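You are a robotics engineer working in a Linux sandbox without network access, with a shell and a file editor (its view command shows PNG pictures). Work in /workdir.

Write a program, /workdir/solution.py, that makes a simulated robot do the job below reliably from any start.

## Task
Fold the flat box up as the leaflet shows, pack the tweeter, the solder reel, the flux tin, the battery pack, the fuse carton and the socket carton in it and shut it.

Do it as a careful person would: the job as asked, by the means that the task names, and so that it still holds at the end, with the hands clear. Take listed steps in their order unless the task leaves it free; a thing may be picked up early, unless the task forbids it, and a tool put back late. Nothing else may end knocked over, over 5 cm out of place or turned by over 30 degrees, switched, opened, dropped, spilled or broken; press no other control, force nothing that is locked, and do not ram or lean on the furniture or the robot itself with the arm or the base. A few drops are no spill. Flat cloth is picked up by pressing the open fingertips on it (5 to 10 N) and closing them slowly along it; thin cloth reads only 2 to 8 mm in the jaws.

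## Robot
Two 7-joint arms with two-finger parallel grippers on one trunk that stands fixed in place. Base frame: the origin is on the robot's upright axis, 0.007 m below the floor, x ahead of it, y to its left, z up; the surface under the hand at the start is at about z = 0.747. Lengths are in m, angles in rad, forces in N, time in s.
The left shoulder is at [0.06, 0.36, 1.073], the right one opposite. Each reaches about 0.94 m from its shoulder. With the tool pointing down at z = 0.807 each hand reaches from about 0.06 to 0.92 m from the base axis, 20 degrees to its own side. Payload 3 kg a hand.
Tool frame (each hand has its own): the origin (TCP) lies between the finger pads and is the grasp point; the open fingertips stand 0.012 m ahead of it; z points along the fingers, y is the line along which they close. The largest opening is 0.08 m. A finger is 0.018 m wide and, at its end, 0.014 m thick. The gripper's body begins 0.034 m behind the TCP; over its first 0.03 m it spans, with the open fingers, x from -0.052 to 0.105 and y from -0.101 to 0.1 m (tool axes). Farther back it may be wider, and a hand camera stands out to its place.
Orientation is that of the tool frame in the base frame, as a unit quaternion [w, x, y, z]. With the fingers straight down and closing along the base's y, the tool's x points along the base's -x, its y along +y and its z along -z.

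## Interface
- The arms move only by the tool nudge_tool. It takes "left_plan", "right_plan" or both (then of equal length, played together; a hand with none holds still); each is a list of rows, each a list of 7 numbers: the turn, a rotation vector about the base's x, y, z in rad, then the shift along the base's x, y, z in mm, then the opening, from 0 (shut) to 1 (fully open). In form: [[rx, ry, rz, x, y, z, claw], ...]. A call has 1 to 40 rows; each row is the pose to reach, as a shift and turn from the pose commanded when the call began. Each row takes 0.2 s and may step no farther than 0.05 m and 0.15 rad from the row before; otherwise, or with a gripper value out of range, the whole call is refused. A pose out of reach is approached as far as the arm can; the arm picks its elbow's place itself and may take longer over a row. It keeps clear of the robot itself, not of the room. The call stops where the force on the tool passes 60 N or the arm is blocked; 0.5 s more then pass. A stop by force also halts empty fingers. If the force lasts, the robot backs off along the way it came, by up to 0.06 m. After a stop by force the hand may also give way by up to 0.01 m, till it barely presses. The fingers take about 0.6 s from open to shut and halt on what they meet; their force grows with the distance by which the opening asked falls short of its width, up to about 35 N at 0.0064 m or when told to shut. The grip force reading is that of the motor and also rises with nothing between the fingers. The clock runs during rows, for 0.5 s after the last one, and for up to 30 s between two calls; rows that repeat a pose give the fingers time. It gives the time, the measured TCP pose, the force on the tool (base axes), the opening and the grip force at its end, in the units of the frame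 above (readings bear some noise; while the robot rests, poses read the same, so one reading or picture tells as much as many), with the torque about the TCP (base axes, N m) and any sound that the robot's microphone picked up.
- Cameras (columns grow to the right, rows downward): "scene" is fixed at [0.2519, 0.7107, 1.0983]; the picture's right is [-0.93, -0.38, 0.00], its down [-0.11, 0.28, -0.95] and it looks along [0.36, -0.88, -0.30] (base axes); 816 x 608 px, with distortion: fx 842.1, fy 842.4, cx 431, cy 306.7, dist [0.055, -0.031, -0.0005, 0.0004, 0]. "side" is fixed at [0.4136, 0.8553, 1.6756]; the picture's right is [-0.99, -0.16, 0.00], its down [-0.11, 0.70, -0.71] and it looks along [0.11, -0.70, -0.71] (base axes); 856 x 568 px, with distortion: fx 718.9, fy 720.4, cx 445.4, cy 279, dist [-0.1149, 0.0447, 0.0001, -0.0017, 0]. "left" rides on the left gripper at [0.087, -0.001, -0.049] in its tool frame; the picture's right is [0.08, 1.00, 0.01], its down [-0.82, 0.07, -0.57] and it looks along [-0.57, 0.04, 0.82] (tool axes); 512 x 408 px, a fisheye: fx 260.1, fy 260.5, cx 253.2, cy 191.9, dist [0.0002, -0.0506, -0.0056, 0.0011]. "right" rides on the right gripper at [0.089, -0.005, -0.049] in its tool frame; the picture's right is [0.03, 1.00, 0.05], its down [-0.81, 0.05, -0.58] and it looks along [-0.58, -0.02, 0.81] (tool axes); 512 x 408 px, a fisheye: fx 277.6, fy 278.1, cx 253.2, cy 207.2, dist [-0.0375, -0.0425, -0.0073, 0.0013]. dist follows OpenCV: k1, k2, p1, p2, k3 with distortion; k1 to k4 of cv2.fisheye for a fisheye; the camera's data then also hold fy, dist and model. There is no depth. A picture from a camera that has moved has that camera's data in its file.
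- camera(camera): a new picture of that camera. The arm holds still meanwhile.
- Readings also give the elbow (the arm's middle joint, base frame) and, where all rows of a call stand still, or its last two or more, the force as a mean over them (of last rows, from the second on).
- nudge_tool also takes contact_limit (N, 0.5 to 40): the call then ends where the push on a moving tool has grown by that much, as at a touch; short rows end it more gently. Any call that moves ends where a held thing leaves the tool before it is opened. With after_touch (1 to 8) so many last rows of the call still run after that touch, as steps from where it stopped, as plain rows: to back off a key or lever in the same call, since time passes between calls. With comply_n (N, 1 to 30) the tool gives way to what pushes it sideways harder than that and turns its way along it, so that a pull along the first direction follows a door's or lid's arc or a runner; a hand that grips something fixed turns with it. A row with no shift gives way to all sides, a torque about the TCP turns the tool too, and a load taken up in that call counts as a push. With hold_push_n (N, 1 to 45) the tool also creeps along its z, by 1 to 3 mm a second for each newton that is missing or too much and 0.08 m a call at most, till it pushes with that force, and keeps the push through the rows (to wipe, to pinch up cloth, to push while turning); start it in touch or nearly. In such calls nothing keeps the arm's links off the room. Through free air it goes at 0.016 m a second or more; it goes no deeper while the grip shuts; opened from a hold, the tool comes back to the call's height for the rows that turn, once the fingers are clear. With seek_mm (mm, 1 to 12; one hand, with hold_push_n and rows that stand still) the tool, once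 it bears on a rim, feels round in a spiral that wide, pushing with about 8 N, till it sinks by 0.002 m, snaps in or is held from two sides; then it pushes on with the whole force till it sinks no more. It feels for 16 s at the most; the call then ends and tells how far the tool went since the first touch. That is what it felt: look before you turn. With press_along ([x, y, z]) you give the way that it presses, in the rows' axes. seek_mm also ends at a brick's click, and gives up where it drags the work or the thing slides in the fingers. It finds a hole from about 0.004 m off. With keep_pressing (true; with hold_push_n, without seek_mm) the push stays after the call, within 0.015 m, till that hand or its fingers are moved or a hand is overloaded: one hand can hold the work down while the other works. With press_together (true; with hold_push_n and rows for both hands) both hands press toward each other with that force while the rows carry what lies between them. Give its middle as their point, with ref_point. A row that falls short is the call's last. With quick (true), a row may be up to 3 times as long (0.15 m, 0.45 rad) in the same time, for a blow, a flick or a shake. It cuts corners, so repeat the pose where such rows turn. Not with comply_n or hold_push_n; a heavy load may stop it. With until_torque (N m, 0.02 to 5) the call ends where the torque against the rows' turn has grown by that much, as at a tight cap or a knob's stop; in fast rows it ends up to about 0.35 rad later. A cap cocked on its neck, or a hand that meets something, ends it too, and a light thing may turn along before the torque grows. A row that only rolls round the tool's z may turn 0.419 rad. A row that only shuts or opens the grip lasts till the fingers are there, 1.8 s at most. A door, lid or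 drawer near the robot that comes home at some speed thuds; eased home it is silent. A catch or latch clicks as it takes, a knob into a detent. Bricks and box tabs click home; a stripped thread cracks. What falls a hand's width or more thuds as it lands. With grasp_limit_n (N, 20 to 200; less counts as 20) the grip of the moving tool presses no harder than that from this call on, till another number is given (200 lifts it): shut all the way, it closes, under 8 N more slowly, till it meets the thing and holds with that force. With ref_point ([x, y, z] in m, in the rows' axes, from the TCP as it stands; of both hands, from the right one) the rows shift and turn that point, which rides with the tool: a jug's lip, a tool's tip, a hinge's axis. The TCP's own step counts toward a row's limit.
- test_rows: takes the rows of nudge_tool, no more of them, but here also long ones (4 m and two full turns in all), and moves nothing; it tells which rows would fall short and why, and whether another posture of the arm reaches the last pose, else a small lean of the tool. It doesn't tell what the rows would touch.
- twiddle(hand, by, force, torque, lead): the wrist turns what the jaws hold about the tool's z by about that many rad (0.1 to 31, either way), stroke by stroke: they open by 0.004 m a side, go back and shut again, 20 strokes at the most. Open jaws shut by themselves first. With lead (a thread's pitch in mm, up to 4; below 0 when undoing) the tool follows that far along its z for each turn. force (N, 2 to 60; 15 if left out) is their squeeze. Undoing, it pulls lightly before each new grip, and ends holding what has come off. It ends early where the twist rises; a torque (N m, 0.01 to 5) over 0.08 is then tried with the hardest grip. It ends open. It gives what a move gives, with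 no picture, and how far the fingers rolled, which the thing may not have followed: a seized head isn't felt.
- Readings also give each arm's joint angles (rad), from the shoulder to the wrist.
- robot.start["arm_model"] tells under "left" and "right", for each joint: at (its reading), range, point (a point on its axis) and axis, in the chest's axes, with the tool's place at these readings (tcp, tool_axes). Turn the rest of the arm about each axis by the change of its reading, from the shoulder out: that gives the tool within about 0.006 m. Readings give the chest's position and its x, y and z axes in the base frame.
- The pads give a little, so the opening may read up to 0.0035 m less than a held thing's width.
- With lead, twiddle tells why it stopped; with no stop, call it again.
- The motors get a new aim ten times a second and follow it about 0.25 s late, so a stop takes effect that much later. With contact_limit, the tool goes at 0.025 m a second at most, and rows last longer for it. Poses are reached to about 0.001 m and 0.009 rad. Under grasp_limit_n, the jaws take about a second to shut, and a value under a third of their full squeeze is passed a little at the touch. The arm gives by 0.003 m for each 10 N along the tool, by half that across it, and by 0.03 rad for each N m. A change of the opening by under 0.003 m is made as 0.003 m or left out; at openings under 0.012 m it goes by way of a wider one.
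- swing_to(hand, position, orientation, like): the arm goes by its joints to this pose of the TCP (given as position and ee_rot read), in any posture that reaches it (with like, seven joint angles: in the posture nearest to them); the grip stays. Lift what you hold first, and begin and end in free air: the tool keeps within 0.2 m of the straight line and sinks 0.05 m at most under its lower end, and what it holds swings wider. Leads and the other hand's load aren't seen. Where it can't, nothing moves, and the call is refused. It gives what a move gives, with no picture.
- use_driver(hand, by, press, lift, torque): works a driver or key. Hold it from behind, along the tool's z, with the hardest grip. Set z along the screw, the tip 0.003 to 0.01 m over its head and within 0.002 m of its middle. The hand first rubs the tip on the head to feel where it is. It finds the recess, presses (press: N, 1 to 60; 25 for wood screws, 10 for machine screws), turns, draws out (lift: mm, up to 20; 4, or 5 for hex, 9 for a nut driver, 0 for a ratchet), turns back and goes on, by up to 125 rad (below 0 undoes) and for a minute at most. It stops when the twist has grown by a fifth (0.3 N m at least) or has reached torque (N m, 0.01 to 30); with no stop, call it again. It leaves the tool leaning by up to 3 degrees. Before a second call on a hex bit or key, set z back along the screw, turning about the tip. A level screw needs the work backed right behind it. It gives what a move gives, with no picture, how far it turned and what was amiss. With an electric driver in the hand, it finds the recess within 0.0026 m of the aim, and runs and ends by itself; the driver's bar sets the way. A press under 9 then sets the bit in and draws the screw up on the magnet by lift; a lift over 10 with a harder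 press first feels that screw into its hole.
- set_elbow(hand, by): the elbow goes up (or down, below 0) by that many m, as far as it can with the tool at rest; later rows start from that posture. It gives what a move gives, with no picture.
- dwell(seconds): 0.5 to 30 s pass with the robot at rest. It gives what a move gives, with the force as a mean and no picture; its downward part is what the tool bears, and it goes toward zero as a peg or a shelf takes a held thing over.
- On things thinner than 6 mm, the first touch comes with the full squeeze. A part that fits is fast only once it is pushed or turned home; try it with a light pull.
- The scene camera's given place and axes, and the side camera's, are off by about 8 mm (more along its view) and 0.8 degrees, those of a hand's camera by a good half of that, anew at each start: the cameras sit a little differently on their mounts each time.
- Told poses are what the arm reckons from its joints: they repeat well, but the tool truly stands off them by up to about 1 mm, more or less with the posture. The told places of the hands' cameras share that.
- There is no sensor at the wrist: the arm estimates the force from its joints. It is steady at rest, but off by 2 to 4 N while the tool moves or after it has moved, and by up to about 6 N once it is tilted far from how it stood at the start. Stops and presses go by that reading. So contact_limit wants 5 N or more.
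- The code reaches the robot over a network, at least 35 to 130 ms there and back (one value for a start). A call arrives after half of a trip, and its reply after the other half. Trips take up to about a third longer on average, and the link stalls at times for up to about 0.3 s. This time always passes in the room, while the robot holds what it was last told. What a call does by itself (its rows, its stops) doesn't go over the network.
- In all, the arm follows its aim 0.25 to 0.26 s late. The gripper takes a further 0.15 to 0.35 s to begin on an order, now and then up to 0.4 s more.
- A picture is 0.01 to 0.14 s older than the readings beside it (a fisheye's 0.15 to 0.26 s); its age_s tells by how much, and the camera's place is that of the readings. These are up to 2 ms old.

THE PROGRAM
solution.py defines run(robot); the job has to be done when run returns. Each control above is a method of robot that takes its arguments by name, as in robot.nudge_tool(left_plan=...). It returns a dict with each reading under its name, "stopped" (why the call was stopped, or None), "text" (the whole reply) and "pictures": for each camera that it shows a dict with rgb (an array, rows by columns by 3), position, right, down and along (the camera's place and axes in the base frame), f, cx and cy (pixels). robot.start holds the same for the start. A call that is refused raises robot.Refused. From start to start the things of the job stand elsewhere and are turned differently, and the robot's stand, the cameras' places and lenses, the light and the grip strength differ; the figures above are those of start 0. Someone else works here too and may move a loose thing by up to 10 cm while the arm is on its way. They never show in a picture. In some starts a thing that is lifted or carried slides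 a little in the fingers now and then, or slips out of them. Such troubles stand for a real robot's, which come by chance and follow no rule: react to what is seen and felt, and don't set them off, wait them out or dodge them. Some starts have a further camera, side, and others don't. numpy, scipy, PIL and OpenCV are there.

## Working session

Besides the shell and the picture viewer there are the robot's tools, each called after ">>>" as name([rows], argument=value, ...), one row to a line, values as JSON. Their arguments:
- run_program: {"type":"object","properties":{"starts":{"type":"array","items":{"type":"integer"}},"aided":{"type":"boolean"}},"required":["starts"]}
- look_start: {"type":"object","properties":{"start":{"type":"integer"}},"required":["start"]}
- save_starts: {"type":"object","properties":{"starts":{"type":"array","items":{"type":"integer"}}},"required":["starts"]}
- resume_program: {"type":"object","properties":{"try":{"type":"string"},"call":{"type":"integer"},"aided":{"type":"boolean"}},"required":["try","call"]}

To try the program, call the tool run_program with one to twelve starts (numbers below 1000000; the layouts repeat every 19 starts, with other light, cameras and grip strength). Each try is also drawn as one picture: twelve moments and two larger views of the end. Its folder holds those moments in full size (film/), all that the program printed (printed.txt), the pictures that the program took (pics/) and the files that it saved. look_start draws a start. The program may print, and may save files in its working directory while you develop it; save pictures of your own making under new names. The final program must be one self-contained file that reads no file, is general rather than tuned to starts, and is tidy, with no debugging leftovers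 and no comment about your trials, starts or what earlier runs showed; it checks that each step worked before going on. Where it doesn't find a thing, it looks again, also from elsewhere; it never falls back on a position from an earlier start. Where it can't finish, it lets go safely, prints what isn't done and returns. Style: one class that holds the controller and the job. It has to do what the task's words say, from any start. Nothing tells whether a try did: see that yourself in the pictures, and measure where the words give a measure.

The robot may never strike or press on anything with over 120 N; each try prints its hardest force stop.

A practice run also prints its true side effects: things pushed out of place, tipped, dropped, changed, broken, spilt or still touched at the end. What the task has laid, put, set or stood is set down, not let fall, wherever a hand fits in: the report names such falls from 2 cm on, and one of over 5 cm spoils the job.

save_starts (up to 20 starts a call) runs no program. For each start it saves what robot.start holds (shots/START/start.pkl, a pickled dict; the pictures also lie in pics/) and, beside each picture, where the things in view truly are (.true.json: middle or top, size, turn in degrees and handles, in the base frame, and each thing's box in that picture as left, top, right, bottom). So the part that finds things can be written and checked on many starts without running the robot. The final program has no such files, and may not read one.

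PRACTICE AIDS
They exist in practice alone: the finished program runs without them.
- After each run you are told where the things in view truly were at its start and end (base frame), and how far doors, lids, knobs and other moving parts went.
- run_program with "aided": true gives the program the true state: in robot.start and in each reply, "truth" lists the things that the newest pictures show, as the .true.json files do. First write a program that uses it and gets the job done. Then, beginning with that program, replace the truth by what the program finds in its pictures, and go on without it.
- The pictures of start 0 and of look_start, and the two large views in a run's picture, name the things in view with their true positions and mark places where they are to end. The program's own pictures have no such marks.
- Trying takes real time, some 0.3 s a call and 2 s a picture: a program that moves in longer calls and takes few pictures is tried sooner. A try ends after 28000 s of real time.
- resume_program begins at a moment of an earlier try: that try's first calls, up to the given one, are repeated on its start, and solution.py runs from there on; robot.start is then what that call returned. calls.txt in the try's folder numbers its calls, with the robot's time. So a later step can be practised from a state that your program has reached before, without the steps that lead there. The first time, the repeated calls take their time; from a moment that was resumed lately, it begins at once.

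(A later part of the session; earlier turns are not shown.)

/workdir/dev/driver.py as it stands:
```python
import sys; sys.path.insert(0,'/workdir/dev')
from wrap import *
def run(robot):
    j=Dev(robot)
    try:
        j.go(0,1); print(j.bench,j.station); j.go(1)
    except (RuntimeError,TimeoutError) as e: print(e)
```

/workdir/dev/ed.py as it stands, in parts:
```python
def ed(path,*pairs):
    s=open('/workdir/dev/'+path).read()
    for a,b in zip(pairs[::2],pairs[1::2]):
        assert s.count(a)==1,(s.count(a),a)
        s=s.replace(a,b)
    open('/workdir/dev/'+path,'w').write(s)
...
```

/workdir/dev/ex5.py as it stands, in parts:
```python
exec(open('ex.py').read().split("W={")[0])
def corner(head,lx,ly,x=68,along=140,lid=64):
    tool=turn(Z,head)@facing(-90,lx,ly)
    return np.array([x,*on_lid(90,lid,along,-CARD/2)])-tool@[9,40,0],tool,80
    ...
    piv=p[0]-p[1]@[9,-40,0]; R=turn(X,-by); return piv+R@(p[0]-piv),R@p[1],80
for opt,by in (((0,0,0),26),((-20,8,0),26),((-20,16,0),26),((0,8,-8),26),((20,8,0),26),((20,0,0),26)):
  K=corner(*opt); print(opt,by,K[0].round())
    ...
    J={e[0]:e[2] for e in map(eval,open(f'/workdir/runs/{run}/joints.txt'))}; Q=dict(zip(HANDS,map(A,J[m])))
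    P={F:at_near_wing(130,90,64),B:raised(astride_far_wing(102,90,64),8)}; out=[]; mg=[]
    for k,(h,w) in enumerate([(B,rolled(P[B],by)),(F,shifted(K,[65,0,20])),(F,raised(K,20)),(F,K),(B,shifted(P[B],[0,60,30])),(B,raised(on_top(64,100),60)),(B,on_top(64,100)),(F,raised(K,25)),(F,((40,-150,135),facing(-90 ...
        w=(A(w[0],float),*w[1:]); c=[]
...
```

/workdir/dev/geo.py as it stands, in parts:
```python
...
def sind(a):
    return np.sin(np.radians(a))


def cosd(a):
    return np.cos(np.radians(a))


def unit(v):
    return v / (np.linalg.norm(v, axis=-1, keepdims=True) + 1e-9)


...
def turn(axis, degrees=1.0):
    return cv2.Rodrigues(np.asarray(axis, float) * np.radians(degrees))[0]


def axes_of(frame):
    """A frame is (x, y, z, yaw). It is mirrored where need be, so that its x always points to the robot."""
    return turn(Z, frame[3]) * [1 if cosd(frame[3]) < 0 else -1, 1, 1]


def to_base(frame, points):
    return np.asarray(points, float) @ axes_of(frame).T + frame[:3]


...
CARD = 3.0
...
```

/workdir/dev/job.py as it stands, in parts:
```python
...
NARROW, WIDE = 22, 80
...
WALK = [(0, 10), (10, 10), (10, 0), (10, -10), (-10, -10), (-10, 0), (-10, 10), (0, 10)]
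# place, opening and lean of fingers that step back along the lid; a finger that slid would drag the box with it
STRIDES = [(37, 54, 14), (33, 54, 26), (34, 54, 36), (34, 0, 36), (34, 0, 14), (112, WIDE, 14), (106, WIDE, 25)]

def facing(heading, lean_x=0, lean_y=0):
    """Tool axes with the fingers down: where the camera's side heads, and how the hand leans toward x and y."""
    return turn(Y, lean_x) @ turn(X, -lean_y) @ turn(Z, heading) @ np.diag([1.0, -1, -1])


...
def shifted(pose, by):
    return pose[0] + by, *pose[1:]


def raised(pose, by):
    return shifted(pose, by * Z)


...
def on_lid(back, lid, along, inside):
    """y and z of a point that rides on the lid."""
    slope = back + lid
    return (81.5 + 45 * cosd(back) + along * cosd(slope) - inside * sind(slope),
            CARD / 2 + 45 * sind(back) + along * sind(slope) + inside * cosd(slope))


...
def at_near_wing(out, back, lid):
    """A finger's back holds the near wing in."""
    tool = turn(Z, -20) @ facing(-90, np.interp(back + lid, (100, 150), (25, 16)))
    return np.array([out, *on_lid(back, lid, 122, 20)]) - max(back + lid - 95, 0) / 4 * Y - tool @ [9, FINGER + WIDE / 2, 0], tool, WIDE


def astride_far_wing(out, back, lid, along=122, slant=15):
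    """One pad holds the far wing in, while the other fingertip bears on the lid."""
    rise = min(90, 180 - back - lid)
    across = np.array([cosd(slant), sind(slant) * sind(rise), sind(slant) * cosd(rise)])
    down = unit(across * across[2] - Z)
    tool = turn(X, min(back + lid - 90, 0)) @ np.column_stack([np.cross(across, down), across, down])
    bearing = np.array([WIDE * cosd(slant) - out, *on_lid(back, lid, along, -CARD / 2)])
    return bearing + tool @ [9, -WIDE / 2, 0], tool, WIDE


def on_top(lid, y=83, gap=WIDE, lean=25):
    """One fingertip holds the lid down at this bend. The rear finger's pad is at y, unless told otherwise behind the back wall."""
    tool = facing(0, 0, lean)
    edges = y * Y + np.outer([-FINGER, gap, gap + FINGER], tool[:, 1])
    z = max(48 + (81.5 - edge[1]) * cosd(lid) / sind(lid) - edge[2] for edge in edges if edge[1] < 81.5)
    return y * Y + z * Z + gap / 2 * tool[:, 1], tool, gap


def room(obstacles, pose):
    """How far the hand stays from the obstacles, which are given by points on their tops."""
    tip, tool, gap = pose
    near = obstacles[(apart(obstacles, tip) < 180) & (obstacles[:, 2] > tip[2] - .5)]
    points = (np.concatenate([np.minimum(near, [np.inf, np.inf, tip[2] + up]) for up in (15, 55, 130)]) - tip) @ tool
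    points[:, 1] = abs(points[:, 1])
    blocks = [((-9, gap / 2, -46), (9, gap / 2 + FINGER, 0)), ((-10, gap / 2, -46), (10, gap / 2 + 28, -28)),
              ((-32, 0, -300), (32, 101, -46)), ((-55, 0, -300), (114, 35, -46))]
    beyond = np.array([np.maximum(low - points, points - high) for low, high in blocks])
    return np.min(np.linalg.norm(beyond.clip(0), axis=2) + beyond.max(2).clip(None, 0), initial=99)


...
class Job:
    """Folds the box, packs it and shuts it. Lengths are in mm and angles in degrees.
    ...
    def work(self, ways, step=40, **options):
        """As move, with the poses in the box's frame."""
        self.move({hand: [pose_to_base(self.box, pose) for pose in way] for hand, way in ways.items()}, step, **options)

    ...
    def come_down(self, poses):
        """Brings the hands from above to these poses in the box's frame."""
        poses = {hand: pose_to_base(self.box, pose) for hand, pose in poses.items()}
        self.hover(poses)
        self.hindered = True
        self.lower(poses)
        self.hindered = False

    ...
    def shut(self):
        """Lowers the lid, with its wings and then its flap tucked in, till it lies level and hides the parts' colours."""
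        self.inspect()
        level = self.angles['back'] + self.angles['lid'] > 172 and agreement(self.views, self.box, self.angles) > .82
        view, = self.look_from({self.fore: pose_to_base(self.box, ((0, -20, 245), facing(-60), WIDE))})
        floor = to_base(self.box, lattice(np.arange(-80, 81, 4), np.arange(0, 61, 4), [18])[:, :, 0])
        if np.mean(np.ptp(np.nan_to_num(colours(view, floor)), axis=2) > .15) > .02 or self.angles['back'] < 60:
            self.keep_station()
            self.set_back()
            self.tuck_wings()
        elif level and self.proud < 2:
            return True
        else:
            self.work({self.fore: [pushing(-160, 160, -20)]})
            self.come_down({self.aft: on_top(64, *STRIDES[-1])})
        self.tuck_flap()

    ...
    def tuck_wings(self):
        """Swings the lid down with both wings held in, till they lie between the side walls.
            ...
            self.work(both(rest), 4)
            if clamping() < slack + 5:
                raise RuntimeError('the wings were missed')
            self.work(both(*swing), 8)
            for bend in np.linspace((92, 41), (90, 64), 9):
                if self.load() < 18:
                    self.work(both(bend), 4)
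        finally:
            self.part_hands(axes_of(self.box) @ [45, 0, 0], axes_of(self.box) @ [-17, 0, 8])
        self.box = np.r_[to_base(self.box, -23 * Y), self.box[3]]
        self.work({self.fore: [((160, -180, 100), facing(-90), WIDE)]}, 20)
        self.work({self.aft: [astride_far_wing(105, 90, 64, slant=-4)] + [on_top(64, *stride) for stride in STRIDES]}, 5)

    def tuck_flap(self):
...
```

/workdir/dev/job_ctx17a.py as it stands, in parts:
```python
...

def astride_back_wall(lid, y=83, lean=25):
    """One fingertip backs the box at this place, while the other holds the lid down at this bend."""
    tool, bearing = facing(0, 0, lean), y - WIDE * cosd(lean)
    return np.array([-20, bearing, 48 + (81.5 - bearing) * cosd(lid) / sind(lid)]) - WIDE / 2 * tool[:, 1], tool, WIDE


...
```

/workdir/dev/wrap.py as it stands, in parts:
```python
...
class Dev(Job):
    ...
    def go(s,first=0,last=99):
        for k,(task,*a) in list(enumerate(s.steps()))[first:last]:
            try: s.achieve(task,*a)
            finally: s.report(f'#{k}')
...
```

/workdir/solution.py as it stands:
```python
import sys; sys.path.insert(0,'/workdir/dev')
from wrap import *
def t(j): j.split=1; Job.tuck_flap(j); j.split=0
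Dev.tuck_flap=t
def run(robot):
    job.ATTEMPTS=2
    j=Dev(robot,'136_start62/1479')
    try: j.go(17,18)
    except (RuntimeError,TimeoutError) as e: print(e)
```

```bash
cd /workdir/dev; python - <<'E'
s=open('ex5.py').read()
s=s.replace("x=68,along=140","x=85,along=146").replace("raised(astride_far_wing(102,90,64),8)","raised(astride_far_wing(99,90,64),6)").replace("shifted(K,[65,0,20])","shifted(K,[45,0,20])")
s=s.replace("(((0,0,0),26),((-20,8,0),26),((-20,16,0),26),((0,8,-8),26),((20,8,0),26),((20,0,0),26))","(((-20,16,0),0),((-20,16,0),20),((-20,12,-8),0),((0,12,-12),0),((0,12,-12),20))")
s=s.replace("raised(on_top(64,100),60)","raised(on_top(64,115),40)")
open('ex5.py','w').write(s)
E
python ex5.py; for r in 62 51 25; do grep -E "tuck_wings|part_hands" ../runs/145_start$r/joints.txt | tail -9 | sed -n '1p;5p;9p' | cut -c1-150; done
```

```text
(-20, 16, 0) 0 [124. -54. 101.]
   62 [89, 75, 30, 30, 33, 41, 46, 34, 49, 104] 0.16 [-0.2  0.2  0.7  2.7 -1.2  0.1 -0.3] [ 0.6  0.8  0.   1.4  0.1  1.1 -1.1]
   51 [89, 75, 30, 30, 33, 41, 47, 48, 56, 88] 0.09 [ 0.4  0.1  0.1  2.8  0.3 -0.1 -1.8] [ 0.5  1.1  0.3  0.9 -0.2  1.3 -0.8]
   25 [89, 75, 30, 30, 33, 41, 46, 36, 53, 83] 0.04 [-0.2  0.   0.7  2.8 -0.9  0.  -0.6] [ 0.6  0.7  0.1  1.5  0.1  1.1 -1. ]
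   84 [90, 75, 30, 30, 33, 41, 47, 39, 56, 116] 0.22 [-0.2  0.2  0.6  2.6 -1.   0.1 -0.6] [ 0.5  0.9  0.2  1.3 -0.   1.2 -1. ]
(-20, 16, 0) 20 [124. -54. 101.]
   62 [90, 84, 44, 40, 43, 41, 46, 34, 50, 105] 0.16 [-0.2  0.2  0.7  2.7 -1.2  0.1 -0.3] [ 0.5  0.7  0.2  1.6  0.4  0.8 -1.4]
   51 [91, 84, 44, 40, 43, 41, 47, 48, 56, 88] 0.09 [ 0.4  0.1  0.1  2.8  0.3 -0.1 -1.8] [ 0.3  1.   0.5  1.3 -0.   0.9 -1. ]
   25 [90, 84, 44, 40, 43, 41, 46, 36, 53, 84] 0.04 [-0.2  0.   0.7  2.8 -0.9  0.  -0.6] [ 0.4  0.6  0.3  1.8  0.3  0.8 -1.3]
   84 [91, 84, 44, 40, 43, 41, 47, 39, 56, 116] 0.22 [-0.2  0.2  0.6  2.6 -1.   0.1 -0.6] [ 0.3  0.8  0.3  1.5  0.2  0.9 -1.3]
(-20, 12, -8) 0 [125. -54. 105.]
   62 [89, 66, 24, 24, 29, 41, 47, 42, 58, 126] 0.18 [-0.6  0.2  1.   2.7 -0.8  0.1 -0.8] [ 0.6  0.8  0.   1.4  0.1  1.1 -1.1]
   51 [89, 68, 24, 24, 29, 41, 47, 48, 58, 137] 0.18 [-1.   0.4  1.1  2.7 -0.8  0.2 -1.1] [ 0.5  1.1  0.3  0.9 -0.2  1.3 -0.8]
   25 [89, 67, 24, 24, 29, 41, 47, 44, 58, 79] 0.05 [ 1.8 -0.  -1.1  2.9  0.5  0.1 -1.8] [ 0.6  0.7  0.1  1.5  0.1  1.1 -1. ]
   84 [90, 67, 24, 24, 29, 41, 47, 48, 58, 129] 0.25 [-0.6  0.3  1.   2.7 -0.6  0.2 -1. ] [ 0.5  0.9  0.2  1.3 -0.   1.2 -1. ]
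(0, 12, -12) 0 [125. -40. 105.]
   62 [89, 69, 28, 28, 34, 50, 56, 53, 66, 126] 0.19 [-0.3  0.2  0.7  2.7 -1.   0.  -0.2] [ 0.6  0.8  0.   1.4  0.1  1.1 -1.1]
   51 [89, 70, 28, 28, 34, 50, 56, 56, 67, 137] 0.17 [-0.8  0.3  1.   2.7 -0.9  0.  -0.6] [ 0.5  1.1  0.3  0.9 -0.2  1.3 -0.8]
   25 [89, 70, 28, 28, 34, 50, 56, 55, 67, 80] 0.05 [ 1.8  0.  -0.9  2.8  0.9  0.  -1.7] [ 0.6  0.7  0.1  1.5  0.1  1.1 -1. ]
   84 [90, 70, 28, 28, 34, 50, 56, 56, 67, 132] 0.24 [-0.4  0.2  0.8  2.7 -0.7  0.1 -0.6] [ 0.5  0.9  0.2  1.3 -0.   1.2 -1. ]
(0, 12, -12) 20 [125. -40. 105.]
   62 [90, 83, 48, 43, 48, 50, 56, 53, 66, 127] 0.19 [-0.3  0.2  0.7  2.7 -1.   0.  -0.2] [ 0.5  0.7  0.2  1.6  0.4  0.8 -1.4]
   51 [91, 83, 48, 43, 48, 50, 56, 56, 67, 137] 0.17 [-0.8  0.3  1.   2.7 -0.9  0.  -0.6] [ 0.3  1.   0.5  1.3 -0.   0.9 -1. ]
   25 [90, 83, 48, 43, 48, 50, 56, 56, 67, 80] 0.05 [ 1.8  0.  -0.9  2.8  0.9  0.  -1.7] [ 0.4  0.6  0.3  1.8  0.3  0.8 -1.3]
   84 [91, 83, 48, 43, 48, 50, 56, 56, 67, 133] 0.24 [-0.4  0.2  0.8  2.7 -0.7  0.1 -0.6] [ 0.3  0.8  0.3  1.5  0.2  0.9 -1.3]
(1572, 'tuck_wings', [[-0.237, 0.246, 0.682, 2.644, -1.548, 0.166, 0.005], [0.649, 0.744, 0.01, 1.491, 0.108, 1.093, -1.124]], [[0.207, 0.342, 1.364],
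(1576, 'part_hands', [[-0.25, 0.244, 0.728, 2.702, -1.728, 0.192, 0.22], [0.644, 0.84, 0.014, 1.377, 0.12, 1.131, -1.089]], [[0.206, 0.3398, 1.3651], 
(1580, 'tuck_wings', [[-0.869, 0.164, 1.258, 2.78, -0.473, 0.344, -0.745], [0.67, 0.632, -0.079, 1.833, 0.079, 0.682, -1.023]], [[0.17, 0.368, 1.381],
(1379, 'tuck_wings', [[0.475, 1.019, 0.346, 1.063, -0.166, 1.274, -0.871], [0.161, 0.225, 0.017, 2.625, -1.609, -0.079, -0.223]], [[0.323, 0.1929, 1.1
(1383, 'part_hands', [[0.51, 1.147, 0.332, 0.869, -0.155, 1.346, -0.846], [-0.04, 0.243, 0.253, 2.625, -2.105, -0.014, 0.276]], [[0.3259, 0.1799, 1.13
(1387, 'tuck_wings', [[0.415, 0.803, 0.264, 1.553, -0.23, 0.833, -0.693], [-1.059, 0.309, 1.183, 2.702, -0.75, 0.428, -0.869]], [[0.31, 0.226, 1.2351]
(1377, 'tuck_wings', [[-1.456, -0.127, 2.066, 2.909, -0.4, -0.134, -0.949], [0.565, 0.658, 0.133, 1.614, 0.054, 1.059, -1.014]], [[0.123, 0.2726, 1.38
(1381, 'part_hands', [[-1.271, -0.154, 1.99, 3.005, -0.271, -0.201, -0.976], [0.571, 0.737, 0.127, 1.527, 0.056, 1.073, -0.976]], [[0.1081, 0.26, 1.38
(1385, 'tuck_wings', [[-0.428, -0.117, 1.009, 2.862, 0.295, 0.358, -1.339], [0.6, 0.536, 0.021, 1.955, -0.012, 0.654, -0.873]], [[0.0949, 0.299, 1.392
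```

```bash
cd /workdir/dev; cat ed.py; python - <<'E'
from ed import *
s=open('job.py').read()
a=s.index('# place, opening and lean of fingers'); b=s.index('\n\ndef facing')
s=s[:a]+s[b:]
a=s.index('def astride_far_wing'); b=s.index('def room(')
s=s[:a]+'''def astride_far_wing(out, back, lid, along=122, lean=0):
    """One pad holds the far wing in, while the other fingertip bears on the lid."""
    rise, slant = min(90, 180 - back - lid), 15
    across = np.array([cosd(slant), sind(slant) * sind(rise), sind(slant) * cosd(rise)])
    down = unit(across * across[2] - Z)
    tool = turn(X, min(back + lid - 90, 0) - lean) @ np.column_stack([np.cross(across, down), across, down])
    bearing = np.array([WIDE * cosd(slant) - out, *on_lid(back, lid, along, -CARD / 2)])
    return bearing + tool @ [9, -WIDE / 2, 0], tool, WIDE


def astride_back_wall(lid, y=83):
    """One fingertip backs the box at this place, while the other holds the lid down at this bend."""
    tool = facing(0, 0, 25)
    bearing = y + WIDE * tool[1, 1]
    return np.array([0, bearing, 48 + (81.5 - bearing) * cosd(lid) / sind(lid)]) - WIDE / 2 * tool[:, 1], tool, WIDE


'''+s[b:]
open('job.py','w').write(s)
ed('job.py',"self.come_down({self.aft: on_top(64, *STRIDES[-1])})","self.come_down({self.aft: astride_back_wall(66, 100)})",
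"            self.tuck_wings()\n","            self.tuck_wings()\n            self.shift_hold()\n",
"""axes_of(self.box) @ [-17, 0, 8])
        self.box = np.r_[to_base(self.box, -23 * Y), self.box[3]]
        self.work({self.fore: [((160, -180, 100), facing(-90), WIDE)]}, 20)
        self.work({self.aft: [astride_far_wing(105, 90, 64, slant=-4)] + [on_top(64, *stride) for stride in STRIDES]}, 5)
""","""axes_of(self.box) @ [-15, 0, 8])
        self.box = np.r_[to_base(self.box, -23 * Y), self.box[3]]

    def shift_hold(self):
        \"\"\"The fore hand holds the lid down while the aft hand goes round to the back wall; sliding there, it would drag the box.\"\"\"
        near, far = shifted(at_near_wing(75, 90, 64), [0, 9, 34]), raised(astride_far_wing(100, 90, 64, lean=20), 8)
        self.work({self.fore: [shifted(near, [50, 0, 22]), raised(near, 22), near], self.aft: [far]}, 8)
        self.work({self.aft: [shifted(far, [0, 60, 30]), raised(astride_back_wall(66, 115), 40), astride_back_wall(66, 100)]}, 10)
        self.work({self.fore: [shifted(near, [20, -20, 25]), ((40, -150, 135), facing(-90), WIDE)]}, 20)
""")
s=open('job.py').read().replace('on_top(','astride_back_wall(')
open('job.py','w').write(s)
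E
python -c "
from job import *
print(astride_back_wall(66,100), astride_back_wall(81))
print(shifted(at_near_wing(75, 90, 64), [0, 9, 34])[0])"
sed -n 8,22p job.py; cat > t62.py <<'E'
import sys; sys.path.insert(0,'/workdir/dev')
from wrap import *
def t(j): j.split=1; Job.shift_hold(j)
Dev.shift_hold=t
def run(robot):
    job.ATTEMPTS=1
    j=Dev(robot,'136_start62/1479')
    try: j.go(17,18)
    except (RuntimeError,TimeoutError) as e: print(e,j.proud)
E
cp t62.py ../solution.py
```

```text
def ed(path,*pairs):
    s=open('/workdir/dev/'+path).read()
    for a,b in zip(pairs[::2],pairs[1::2]):
        assert s.count(a)==1,(s.count(a),a)
        s=s.replace(a,b)
    open('/workdir/dev/'+path,'w').write(s)
def put(path,text):
    """replace the functions or methods defined in text by name; a new one goes after the one before it"""
    import re
    s=open('/workdir/dev/'+path).read(); text=text.strip('\n'); ind=re.match(' *',text).group(); end=None
    for blk in re.split(r'\n+(?=%sdef )'%ind,text):
        name=re.match(r' *def (\w+)',blk).group(1)
        m=re.search(r'^%sdef %s\(.*(\n+%s .*)*'%(ind,name,ind),s,re.M)
        if m: a,b=m.span()
        else: a=b=end; blk=('\n\n' if ind else '\n\n\n')+blk
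        s=s[:a]+blk+s[b:]; end=a+len(blk)
    open('/workdir/dev/'+path,'w').write(s)
def cut(path,*names):
    import re
    s=open('/workdir/dev/'+path).read()
    for name in names:
        m=re.search(r'^( *)def %s\(.*(\n+\1 .*)*\n+'%name,s,re.M); s=s[:m.start()]+s[m.end():]
    open('/workdir/dev/'+path,'w').write(s)
(array([ 0.        , 63.74768852, 55.13967681]), array([[ 1.        ,  0.        ,  0.        ],
       [ 0.        , -0.90630779, -0.42261826],
       [ 0.        ,  0.42261826, -0.90630779]]), 80) (array([ 0.        , 46.74768852, 42.341297  ]), array([[ 1.        ,  0.        ,  0.        ],
       [ 0.        , -0.90630779, -0.42261826],
       [ 0.        ,  0.42261826, -0.90630779]]), 80)
[126.40422423 -51.80230417 101.25880045]
FINGER = 13.5  # from a finger's pad to its back
NARROW, WIDE = 22, 80
SHOULDERS = {'left': np.array([60, 360, 0]), 'right': np.array([60, -360, 0])}
ELBOW_Y = {'left': 480, 'right': -340}

# sway and twist of a finger whose corners take turns to bite an edge and to raise it
WALK = [(0, 10), (10, 10), (10, 0), (10, -10), (-10, -10), (-10, 0), (-10, 10), (0, 10)]


def facing(heading, lean_x=0, lean_y=0):
    """Tool axes with the fingers down: where the camera's side heads, and how the hand leans toward x and y."""
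    return turn(Y, lean_x) @ turn(X, -lean_y) @ turn(Z, heading) @ np.diag([1.0, -1, -1])


def pose_to_base(frame, pose):
```

>>> resume_program(try="136_start62", call=1479, aided=true)

```text
start 62: the program ran to its end; ended at 2656 s after 69 calls; force stops 0; side effects: none; picture: runs/147_start62/film.png
truly, at the start (base frame, m): flat box middle [0.532, 0.061, 0.736], turned -176.0 degrees; tweeter middle [0.587, 0.359, 0.745], turned 160.0 degrees; flat box inside top [0.532, 0.059, 0.738], turned -176.0 degrees; solder reel middle [0.679, -0.215, 0.745], turned 140.0 degrees; flux tin middle [0.504, 0.292, 0.744], turned -41.0 degrees; battery pack middle [0.394, -0.275, 0.742], turned -67.0 degrees; fuse carton middle [0.61, 0.291, 0.744], turned -178.0 degrees; socket carton middle [0.552, -0.312, 0.744], turned 127.0 degrees; flat box inner wall middle [0.521, 0.216, 0.736], turned to 0.0 degrees (shut 90.0, open 0.0); flat box wall top middle [0.523, 0.191, 0.736], turned to -0.0 degrees (shut 90.0, open 0.0); flat box front wall middle [0.525, 0.165, 0.736], turned to -0.0 degrees (shut 90.0, open 0.0); flat box left front ear middle [0.643, 0.176, 0.736], turned to -0.0 degrees (shut 90.0, open 0.0); flat box lid middle [0.546, -0.142, 0.736], turned to 0.0 degrees (shut 90.0, open 0.0); flat box lid flap middle [0.553, -0.236, 0.736], turned to 0.0 degrees (shut 90.0, open 0.0); flat box left lid wing middle [0.655, -0.137, 0.736], turned to 0.0 degrees (shut 90.0, open 0.0); flat box back wall middle [0.539, -0.043, 0.736], turned to -0.0 degrees (shut 90.0, open 0.0)
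truly, at the end (base frame, m): flat box middle [0.533, 0.055, 0.736], turned 180.0 degrees; tweeter middle [0.531, 0.011, 0.748], turned 180.0 degrees; flat box inside top [0.533, 0.054, 0.738], turned 180.0 degrees; solder reel middle [0.578, 0.016, 0.748], turned 90.0 degrees; flux tin middle [0.479, 0.012, 0.747], turned 1.0 degrees; battery pack middle [0.527, 0.075, 0.745], turned 0.0 degrees; fuse carton middle [0.471, 0.074, 0.747], turned 180.0 degrees; socket carton middle [0.574, -0.355, 0.744], turned -180.0 degrees; flat box back wall middle [0.533, -0.027, 0.759], turned to 87.3 degrees (shut 90.0, open 0.0); flat box lid middle [0.533, 0.048, 0.779], turned to 94.4 degrees (shut 90.0, open 0.0); flat box right back ear middle [0.461, -0.023, 0.759], turned to 89.4 degrees (shut 90.0, open 0.0); flat box left back ear middle [0.604, -0.023, 0.759], turned to 89.4 degrees (shut 90.0, open 0.0); flat box right lid wing middle [0.44, 0.051, 0.762], turned to 87.6 degrees (shut 90.0, open 0.0); flat box left lid wing middle [0.626, 0.05, 0.762], turned to 87.5 degrees (shut 90.0, open 0.0); flat box right side middle [0.436, 0.056, 0.759], turned to 89.5 degrees (shut 90.0, open 0.0); flat box left side middle [0.63, 0.055, 0.759], turned to 89.5 degrees (shut 90.0, open 0.0)
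truly, parts that move: flat box inner wall turns from 90 (shut) to 0 (open) degrees: 0 at the start, 0 to 93.9 on the way, 93.2 at the end; flat box wall top turns from 90 (shut) to 0 (open) degrees: -0 at the start, -0 to 86.7 on the way, 85.9 at the end; flat box front wall turns from 90 (shut) to 0 (open) degrees: -0 at the start, -0 to 89.5 on the way, 89.3 at the end; flat box left front ear turns from 90 (shut) to 0 (open) degrees: -0 at the start, -0 to -0 on the way, -0 at the end; flat box lid turns from 90 (shut) to 0 (open) degrees: 0 at the start, 0 to 94.4 on the way, 94.4 at the end; flat box lid flap turns from 90 (shut) to 0 (open) degrees: 0 at the start, 0 to 109.6 on the way, 94.1 at the end; flat box left lid wing turns from 90 (shut) to 0 (open) degrees: 0 at the start, 0 to 97.4 on the way, 87.5 at the end; flat box back wall turns from 90 (shut) to 0 (open) degrees: -0 at the start, -0 to 90.6 on the way, 87.3 at the end
shutting the lid -2.4779418259598103
```

```bash
cd /workdir/dev; ./T 147_start62 20 -12
```

```text
1520 tw:955 l[138 -81 78] f[13 -5 -2] r[-53 -40 107] f[-10 3 5] b[1 -17 4] y5 t2 li=58 w+=96
1521 tw:955 l[139 -83 72] f[13 -6 -2] r[-53 -41 101] f[-10 4 5] b[2 -15 6] y5 t3 li=61
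1522 tw:955 l[139 -86 67] f[12 -5 -3] r[-53 -44 96] f[-7 5 5] b[3 -14 7] y5 t4 li=64 w+=87
1523 part_hands:277 l[181 -85 68] f[2 0 0] r[-62 -47 100] f[3 0 -3] b[-8 -22 1] y5 li=60 w-=87
1524 shift_hold:963 l[176 -52 123] f[0 1 0] r[-62 -26 100] f[0 -2 -2] b[-6 -5 1] y6 li=58
1525 shift_hold:963 l[126 -52 123] f[0 0 0] r[-62 -26 100] f[1 -2 -2] b[-6 -5 1] y6
1526 shift_hold:963 l[126 -52 102] f[1 1 1] r[-62 -27 99] f[2 -2 -3] b[-9 0 1] y8 li=64
1527 shift_hold:964 r[-62 33 129] f[0 -4 -4] b[-9 0 1] y8
1528 shift_hold:964 r[0 79 88] f[-1 -2 -1] b[-9 0 1] y8
1529 shift_hold:964 r[0 63 56] f[0 1 0] b[-10 -1 1] y8 li=66
1530 shift_hold:965 l[147 -72 125] f[0 1 0] b[-9 0 1] y8
1531 shift_hold:965 l[39 -150 135] f[0 1 1] b[-9 0 1] y8
1532 tf:969 l[0 -159 132] f[3 2 0] b[-9 0 1] y8
1533 tf:971 l[0 -153 75] f[1 1 -1] b[-9 0 1] y8
1534 tf:971 l[1 -133 34] f[2 2 0] b[-9 0 1] y8
1535 tf:971 l[0 -93 34] f[0 -1 0] b[-7 5 1] y6 li=67
1536 tf:972 r[0 46 57] f[0 1 0] b[-5 0 1] li=69
1537 tf:973 l[0 -128 41] f[2 2 -2] b[-5 0 1]
1538 tf:973 l[1 -127 82] f[1 0 0] b[-5 -1 1]
1539 tf:973 l[0 -100 77] f[2 0 1] b[-5 -1 1]
1540 tf:973 l[0 -72 59] f[3 -1 -1] b[-5 1 1] fl=109
1541 tf:974 l[1 -74 56] f[3 -3 -1] r[-1 47 46] f[0 4 6] b[-5 1 1] li=78
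1542 tf:975 l[1 -107 60] f[3 1 0] b[-4 -1 1] li=81 fl=94
1543 tf:975 l[1 -224 110] f[2 1 1] b[-5 -2 1] li=83 ba=88
1544 tf:976 r[0 46 29] f[1 -2 3] b[-5 -1 1] li=94 be-=90 be+=90
1545 tf:977 b[-5 -1 1]
1546 tf:979 r[0 46 37] f[0 -1 -4] b[-5 -1 1]
1547 tf:979 r[1 63 41] f[3 -3 -2] b[-5 -1 1]
1548 rise:271 l[0 -224 110] f[1 1 1] r[0 64 109] f[0 0 -5] b[-5 -1 1]
```

```bash
cd /workdir/dev; cp job.py job_ctx18a.py; cp driver.py ../solution.py
```

```text
(no output)
```

>>> run_program(starts=[62,51,90,84,91,92,93,94,95,96,97,108], aided=true)

```text
start 62: the program ran to its end; ended at 2204 s after 1280 calls; force stops 0; side effects: none; picture: runs/148_start62/film.png
truly, at the start (base frame, m): flat box middle [0.532, 0.061, 0.736], turned -176.0 degrees; tweeter middle [0.587, 0.359, 0.745], turned 160.0 degrees; flat box inside top [0.532, 0.059, 0.738], turned -176.0 degrees; solder reel middle [0.679, -0.215, 0.745], turned 140.0 degrees; flux tin middle [0.504, 0.292, 0.744], turned -41.0 degrees; battery pack middle [0.394, -0.275, 0.742], turned -67.0 degrees; fuse carton middle [0.61, 0.291, 0.744], turned -178.0 degrees; socket carton middle [0.552, -0.312, 0.744], turned 127.0 degrees; flat box inner wall middle [0.521, 0.216, 0.736], turned to 0.0 degrees (shut 90.0, open 0.0); flat box wall top middle [0.523, 0.191, 0.736], turned to -0.0 degrees (shut 90.0, open 0.0); flat box front wall middle [0.525, 0.165, 0.736], turned to -0.0 degrees (shut 90.0, open 0.0); flat box left front ear middle [0.643, 0.176, 0.736], turned to -0.0 degrees (shut 90.0, open 0.0); flat box lid middle [0.546, -0.142, 0.736], turned to 0.0 degrees (shut 90.0, open 0.0); flat box lid flap middle [0.553, -0.236, 0.736], turned to 0.0 degrees (shut 90.0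, open 0.0); flat box left lid wing middle [0.655, -0.137, 0.736], turned to 0.0 degrees (shut 90.0, open 0.0); flat box back wall middle [0.539, -0.043, 0.736], turned to -0.0 degrees (shut 90.0, open 0.0)
truly, at the end (base frame, m): flat box middle [0.534, 0.054, 0.736], turned 180.0 degrees; tweeter middle [0.533, 0.012, 0.748], turned 164.0 degrees; flat box inside top [0.534, 0.052, 0.738], turned 180.0 degrees; solder reel middle [0.583, 0.016, 0.748], turned 88.0 degrees; flux tin middle [0.483, 0.012, 0.747], turned 0.0 degrees; battery pack middle [0.532, 0.075, 0.745], turned 0.0 degrees; fuse carton middle [0.475, 0.075, 0.747], turned 180.0 degrees; socket carton middle [0.591, 0.075, 0.747], turned 180.0 degrees; flat box lid middle [0.534, 0.047, 0.778], turned to 94.3 degrees (shut 90.0, open 0.0); flat box wall top middle [0.534, 0.133, 0.781], turned to 85.3 degrees (shut 90.0, open 0.0); flat box inner wall middle [0.534, 0.129, 0.76], turned to 93.8 degrees (shut 90.0, open 0.0); flat box lid flap middle [0.534, 0.124, 0.757], turned to 85.4 degrees (shut 90.0, open 0.0); flat box front wall middle [0.534, 0.136, 0.759], turned to 89.4 degrees (shut 90.0, open 0.0); flat box left front ear middle [0.602, 0.132, 0.759], turned to 89.6 degrees (shut 90.0, open 0.0); flat box left lid wing middle [0.626, 0.049, 0.761], turned to 87.6 degrees (shut 90.0, open 0.0); flat box right lid wing middle [0.441, 0.05, 0.761], turned to 87.6 degrees (shut 90.0, open 0.0)
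truly, parts that move: flat box inner wall turns from 90 (shut) to 0 (open) degrees: 0 at the start, 0 to 108.9 on the way, 93.8 at the end; flat box wall top turns from 90 (shut) to 0 (open) degrees: -0 at the start, -0 to 98.3 on the way, 85.3 at the end; flat box front wall turns from 90 (shut) to 0 (open) degrees: -0 at the start, -0 to 94.3 on the way, 89.4 at the end; flat box left front ear turns from 90 (shut) to 0 (open) degrees: -0 at the start, -5.6 to 139 on the way, 89.6 at the end; flat box lid turns from 90 (shut) to 0 (open) degrees: 0 at the start, 0 to 94.3 on the way, 94.3 at the end; flat box lid flap turns from 90 (shut) to 0 (open) degrees: 0 at the start, 0 to 124 on the way, 85.4 at the end; flat box left lid wing turns from 90 (shut) to 0 (open) degrees: 0 at the start, 0 to 101.7 on the way, 87.6 at the end; flat box back wall turns from 90 (shut) to 0 (open) degrees: -0 at the start, -0.1 to 90.6 on the way, 87.9 at the end
[ 307.  -520.   734.8  180. ] [419.   30.  734.8 180. ]
Setback in setting the sides upright: out of reach

start 51: the program ran to its end; ended at 2645 s after 1371 calls; force stops 0; side effects: none; picture: runs/148_start51/film.png
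truly, at the start (base frame, m): flat box middle [0.555, 0.038, 0.732], turned -12.0 degrees; tweeter middle [0.694, -0.28, 0.742], turned 163.0 degrees; flat box inside top [0.555, 0.04, 0.733], turned -12.0 degrees; solder reel middle [0.801, 0.329, 0.741], turned -79.0 degrees; flux tin middle [0.443, 0.279, 0.74], turned 2.0 degrees; battery pack middle [0.509, 0.425, 0.739], turned 175.0 degrees; fuse carton middle [0.558, -0.331, 0.74], turned 123.0 degrees; socket carton middle [0.635, -0.415, 0.741], turned 57.0 degrees; flat box lid flap middle [0.617, 0.33, 0.732], turned to 0.0 degrees (shut 90.0, open 0.0); flat box lid middle [0.597, 0.237, 0.732], turned to 0.0 degrees (shut 90.0, open 0.0); flat box left lid wing middle [0.491, 0.263, 0.732], turned to 0.0 degrees (shut 90.0, open 0.0); flat box right lid wing middle [0.705, 0.218, 0.732], turned to 0.0 degrees (shut 90.0, open 0.0); flat box back wall middle [0.577, 0.14, 0.732], turned to -0.0 degrees (shut 90.0, open 0.0); flat box inner wall middle [0.523, -0.114, 0.732], turned to 0.0 degrees (shut 90.0, open 0.0); flat box left back ear middle [0.46, 0.165, 0.732], turned to 0.0 degrees (shut 90.0, open 0.0); flat box right back ear middle [0.693, 0.115, 0.732], turned to 0.0 degrees (shut 90.0, open 0.0)
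truly, at the end (base frame, m): flat box middle [0.562, -0.116, 0.732], turned 6.0 degrees; tweeter middle [0.558, -0.072, 0.745], turned 154.0 degrees; flat box inside top [0.562, -0.114, 0.733], turned 6.0 degrees; solder reel middle [0.606, -0.072, 0.744], turned -17.0 degrees; flux tin middle [0.507, -0.08, 0.743], turned -25.0 degrees; battery pack middle [0.56, -0.14, 0.742], turned -174.0 degrees; fuse carton middle [0.504, -0.148, 0.743], turned -174.0 degrees; socket carton middle [0.621, -0.134, 0.744], turned 6.0 degrees; flat box lid middle [0.561, -0.109, 0.777], turned to 92.9 degrees (shut 90.0, open 0.0); flat box wall top middle [0.57, -0.194, 0.777], turned to 85.4 degrees (shut 90.0, open 0.0); flat box lid flap middle [0.569, -0.186, 0.758], turned to 86.6 degrees (shut 90.0, open 0.0); flat box inner wall middle [0.569, -0.19, 0.755], turned to 93.6 degrees (shut 90.0, open 0.0); flat box front wall middle [0.57, -0.197, 0.755], turned to 89.4 degrees (shut 90.0, open 0.0); flat box right lid wing middle [0.654, -0.102, 0.76], turned to 87.4 degrees (shut 90.0, open 0.0); flat box left lid wing middle [0.469, -0.121, 0.76], turned to 87.5 degrees (shut 90.0, open 0.0); flat box right front ear middle [0.638, -0.187, 0.755], turned to 89.6 degrees (shut 90.0, open 0.0)
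truly, parts that move: flat box lid flap turns from 90 (shut) to 0 (open) degrees: 0 at the start, 0 to 121.7 on the way, 86.6 at the end; flat box lid turns from 90 (shut) to 0 (open) degrees: 0 at the start, 0 to 92.9 on the way, 92.9 at the end; flat box left lid wing turns from 90 (shut) to 0 (open) degrees: 0 at the start, 0 to 114.4 on the way, 87.5 at the end; flat box right lid wing turns from 90 (shut) to 0 (open) degrees: 0 at the start, 0 to 107.8 on the way, 87.4 at the end; flat box back wall turns from 90 (shut) to 0 (open) degrees: -0 at the start, -0.1 to 90.6 on the way, 87.2 at the end; flat box inner wall turns from 90 (shut) to 0 (open) degrees: 0 at the start, 0 to 109.1 on the way, 93.6 at the end; flat box left back ear turns from 90 (shut) to 0 (open) degrees: 0 at the start, -16.9 to 157.9 on the way, 89.3 at the end; flat box right back ear turns from 90 (shut) to 0 (open) degrees: 0 at the start, -16.8 to 157.7 on the way, 89.3 at the end
[ 468.3 -536.6  731.   186. ] [509.3 -90.  731.  366. ]
Setback in moving the flux tin aside: stopped in row 6 (left hand): the force on the tool changed by as much as was asked; the commanded pose now lies on the row's line, as far along as the tool got

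start 90: the program ran to its end; ended at 2439 s after 1295 calls; force stops 1, the hardest at 60 N; side effects: none; picture: runs/148_start90/film.png
truly, at the start (base frame, m): flat box middle [0.672, -0.007, 0.744], turned -180.0 degrees; tweeter middle [0.489, 0.066, 0.753], turned 110.0 degrees; flat box inside top [0.672, -0.008, 0.745], turned -180.0 degrees; solder reel middle [0.523, -0.246, 0.751], turned -41.0 degrees; flux tin middle [0.526, -0.443, 0.751], turned 130.0 degrees; battery pack middle [0.677, 0.278, 0.75], turned 32.0 degrees; fuse carton middle [0.585, 0.302, 0.751], turned -143.0 degrees; socket carton middle [0.793, -0.33, 0.752], turned -46.0 degrees; flat box right lid wing middle [0.564, -0.213, 0.744], turned to 0.0 degrees (shut 90.0, open 0.0); flat box right front ear middle [0.553, 0.099, 0.744], turned to -0.0 degrees (shut 90.0, open 0.0); flat box right back ear middle [0.554, -0.111, 0.744], turned to 0.0 degrees (shut 90.0, open 0.0); flat box lid middle [0.673, -0.21, 0.744], turned to 0.0 degrees (shut 90.0, open 0.0); flat box right side middle [0.553, -0.007, 0.744], turned to 0.0 degrees (shut 90.0, open 0.0); flat box inner wall middle [0.672, 0.149, 0.744], turned to 0.0 degrees (shut 90.0, open 0.0); flat box wall top middle [0.672, 0.123, 0.744], turned to -0.0 degrees (shut 90.0, open 0.0); flat box front wall middle [0.672, 0.098, 0.744], turned to -0.0 degrees (shut 90.0, open 0.0)
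truly, at the end (base frame, m): flat box middle [0.559, 0.055, 0.744], turned -177.0 degrees; tweeter middle [0.561, 0.015, 0.756], turned 145.0 degrees; flat box inside top [0.559, 0.053, 0.745], turned -177.0 degrees; solder reel middle [0.609, 0.021, 0.754], turned -84.0 degrees; flux tin middle [0.508, 0.015, 0.754], turned 177.0 degrees; battery pack middle [0.556, 0.08, 0.753], turned 0.0 degrees; fuse carton middle [0.499, 0.078, 0.754], turned -178.0 degrees; socket carton middle [0.614, 0.082, 0.755], turned 2.0 degrees; flat box lid middle [0.559, 0.051, 0.789], turned to 89.5 degrees (shut 90.0, open 0.0); flat box wall top middle [0.555, 0.133, 0.789], turned to 86.2 degrees (shut 90.0, open 0.0); flat box lid flap middle [0.555, 0.126, 0.77], turned to 90.8 degrees (shut 90.0, open 0.0); flat box inner wall middle [0.555, 0.13, 0.767], turned to 92.9 degrees (shut 90.0, open 0.0); flat box front wall middle [0.555, 0.137, 0.766], turned to 89.3 degrees (shut 90.0, open 0.0); flat box right lid wing middle [0.466, 0.049, 0.771], turned to 87.4 degrees (shut 90.0, open 0.0); flat box left lid wing middle [0.652, 0.058, 0.771], turned to 87.4 degrees (shut 90.0, open 0.0); flat box right front ear middle [0.487, 0.13, 0.767], turned to 89.6 degrees (shut 90.0, open 0.0)
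truly, parts that move: flat box right lid wing turns from 90 (shut) to 0 (open) degrees: 0 at the start, 0 to 112.6 on the way, 87.4 at the end; flat box right front ear turns from 90 (shut) to 0 (open) degrees: -0 at the start, -16.6 to 140.3 on the way, 89.6 at the end; flat box right back ear turns from 90 (shut) to 0 (open) degrees: 0 at the start, -17 to 158.7 on the way, 90.5 at the end; flat box lid turns from 90 (shut) to 0 (open) degrees: 0 at the start, 0 to 89.5 on the way, 89.5 at the end; flat box right side turns from 90 (shut) to 0 (open) degrees: 0 at the start, 0 to 143.7 on the way, 89 at the end; flat box inner wall turns from 90 (shut) to 0 (open) degrees: 0 at the start, -0.1 to 109.5 on the way, 92.9 at the end; flat box wall top turns from 90 (shut) to 0 (open) degrees: -0 at the start, -0.1 to 98.7 on the way, 86.2 at the end; flat box front wall turns from 90 (shut) to 0 (open) degrees: -0 at the start, -0 to 94.4 on the way, 89.3 at the end
[ 466.6 -597.7  742.7  183. ] [521.7  30.  742.7 183. ]
Setback in folding the far side: stopped in row 3 (left hand): the force on the tool passed its limit at 60 N (the readings are from after the stop); the commanded pose is now the measured one

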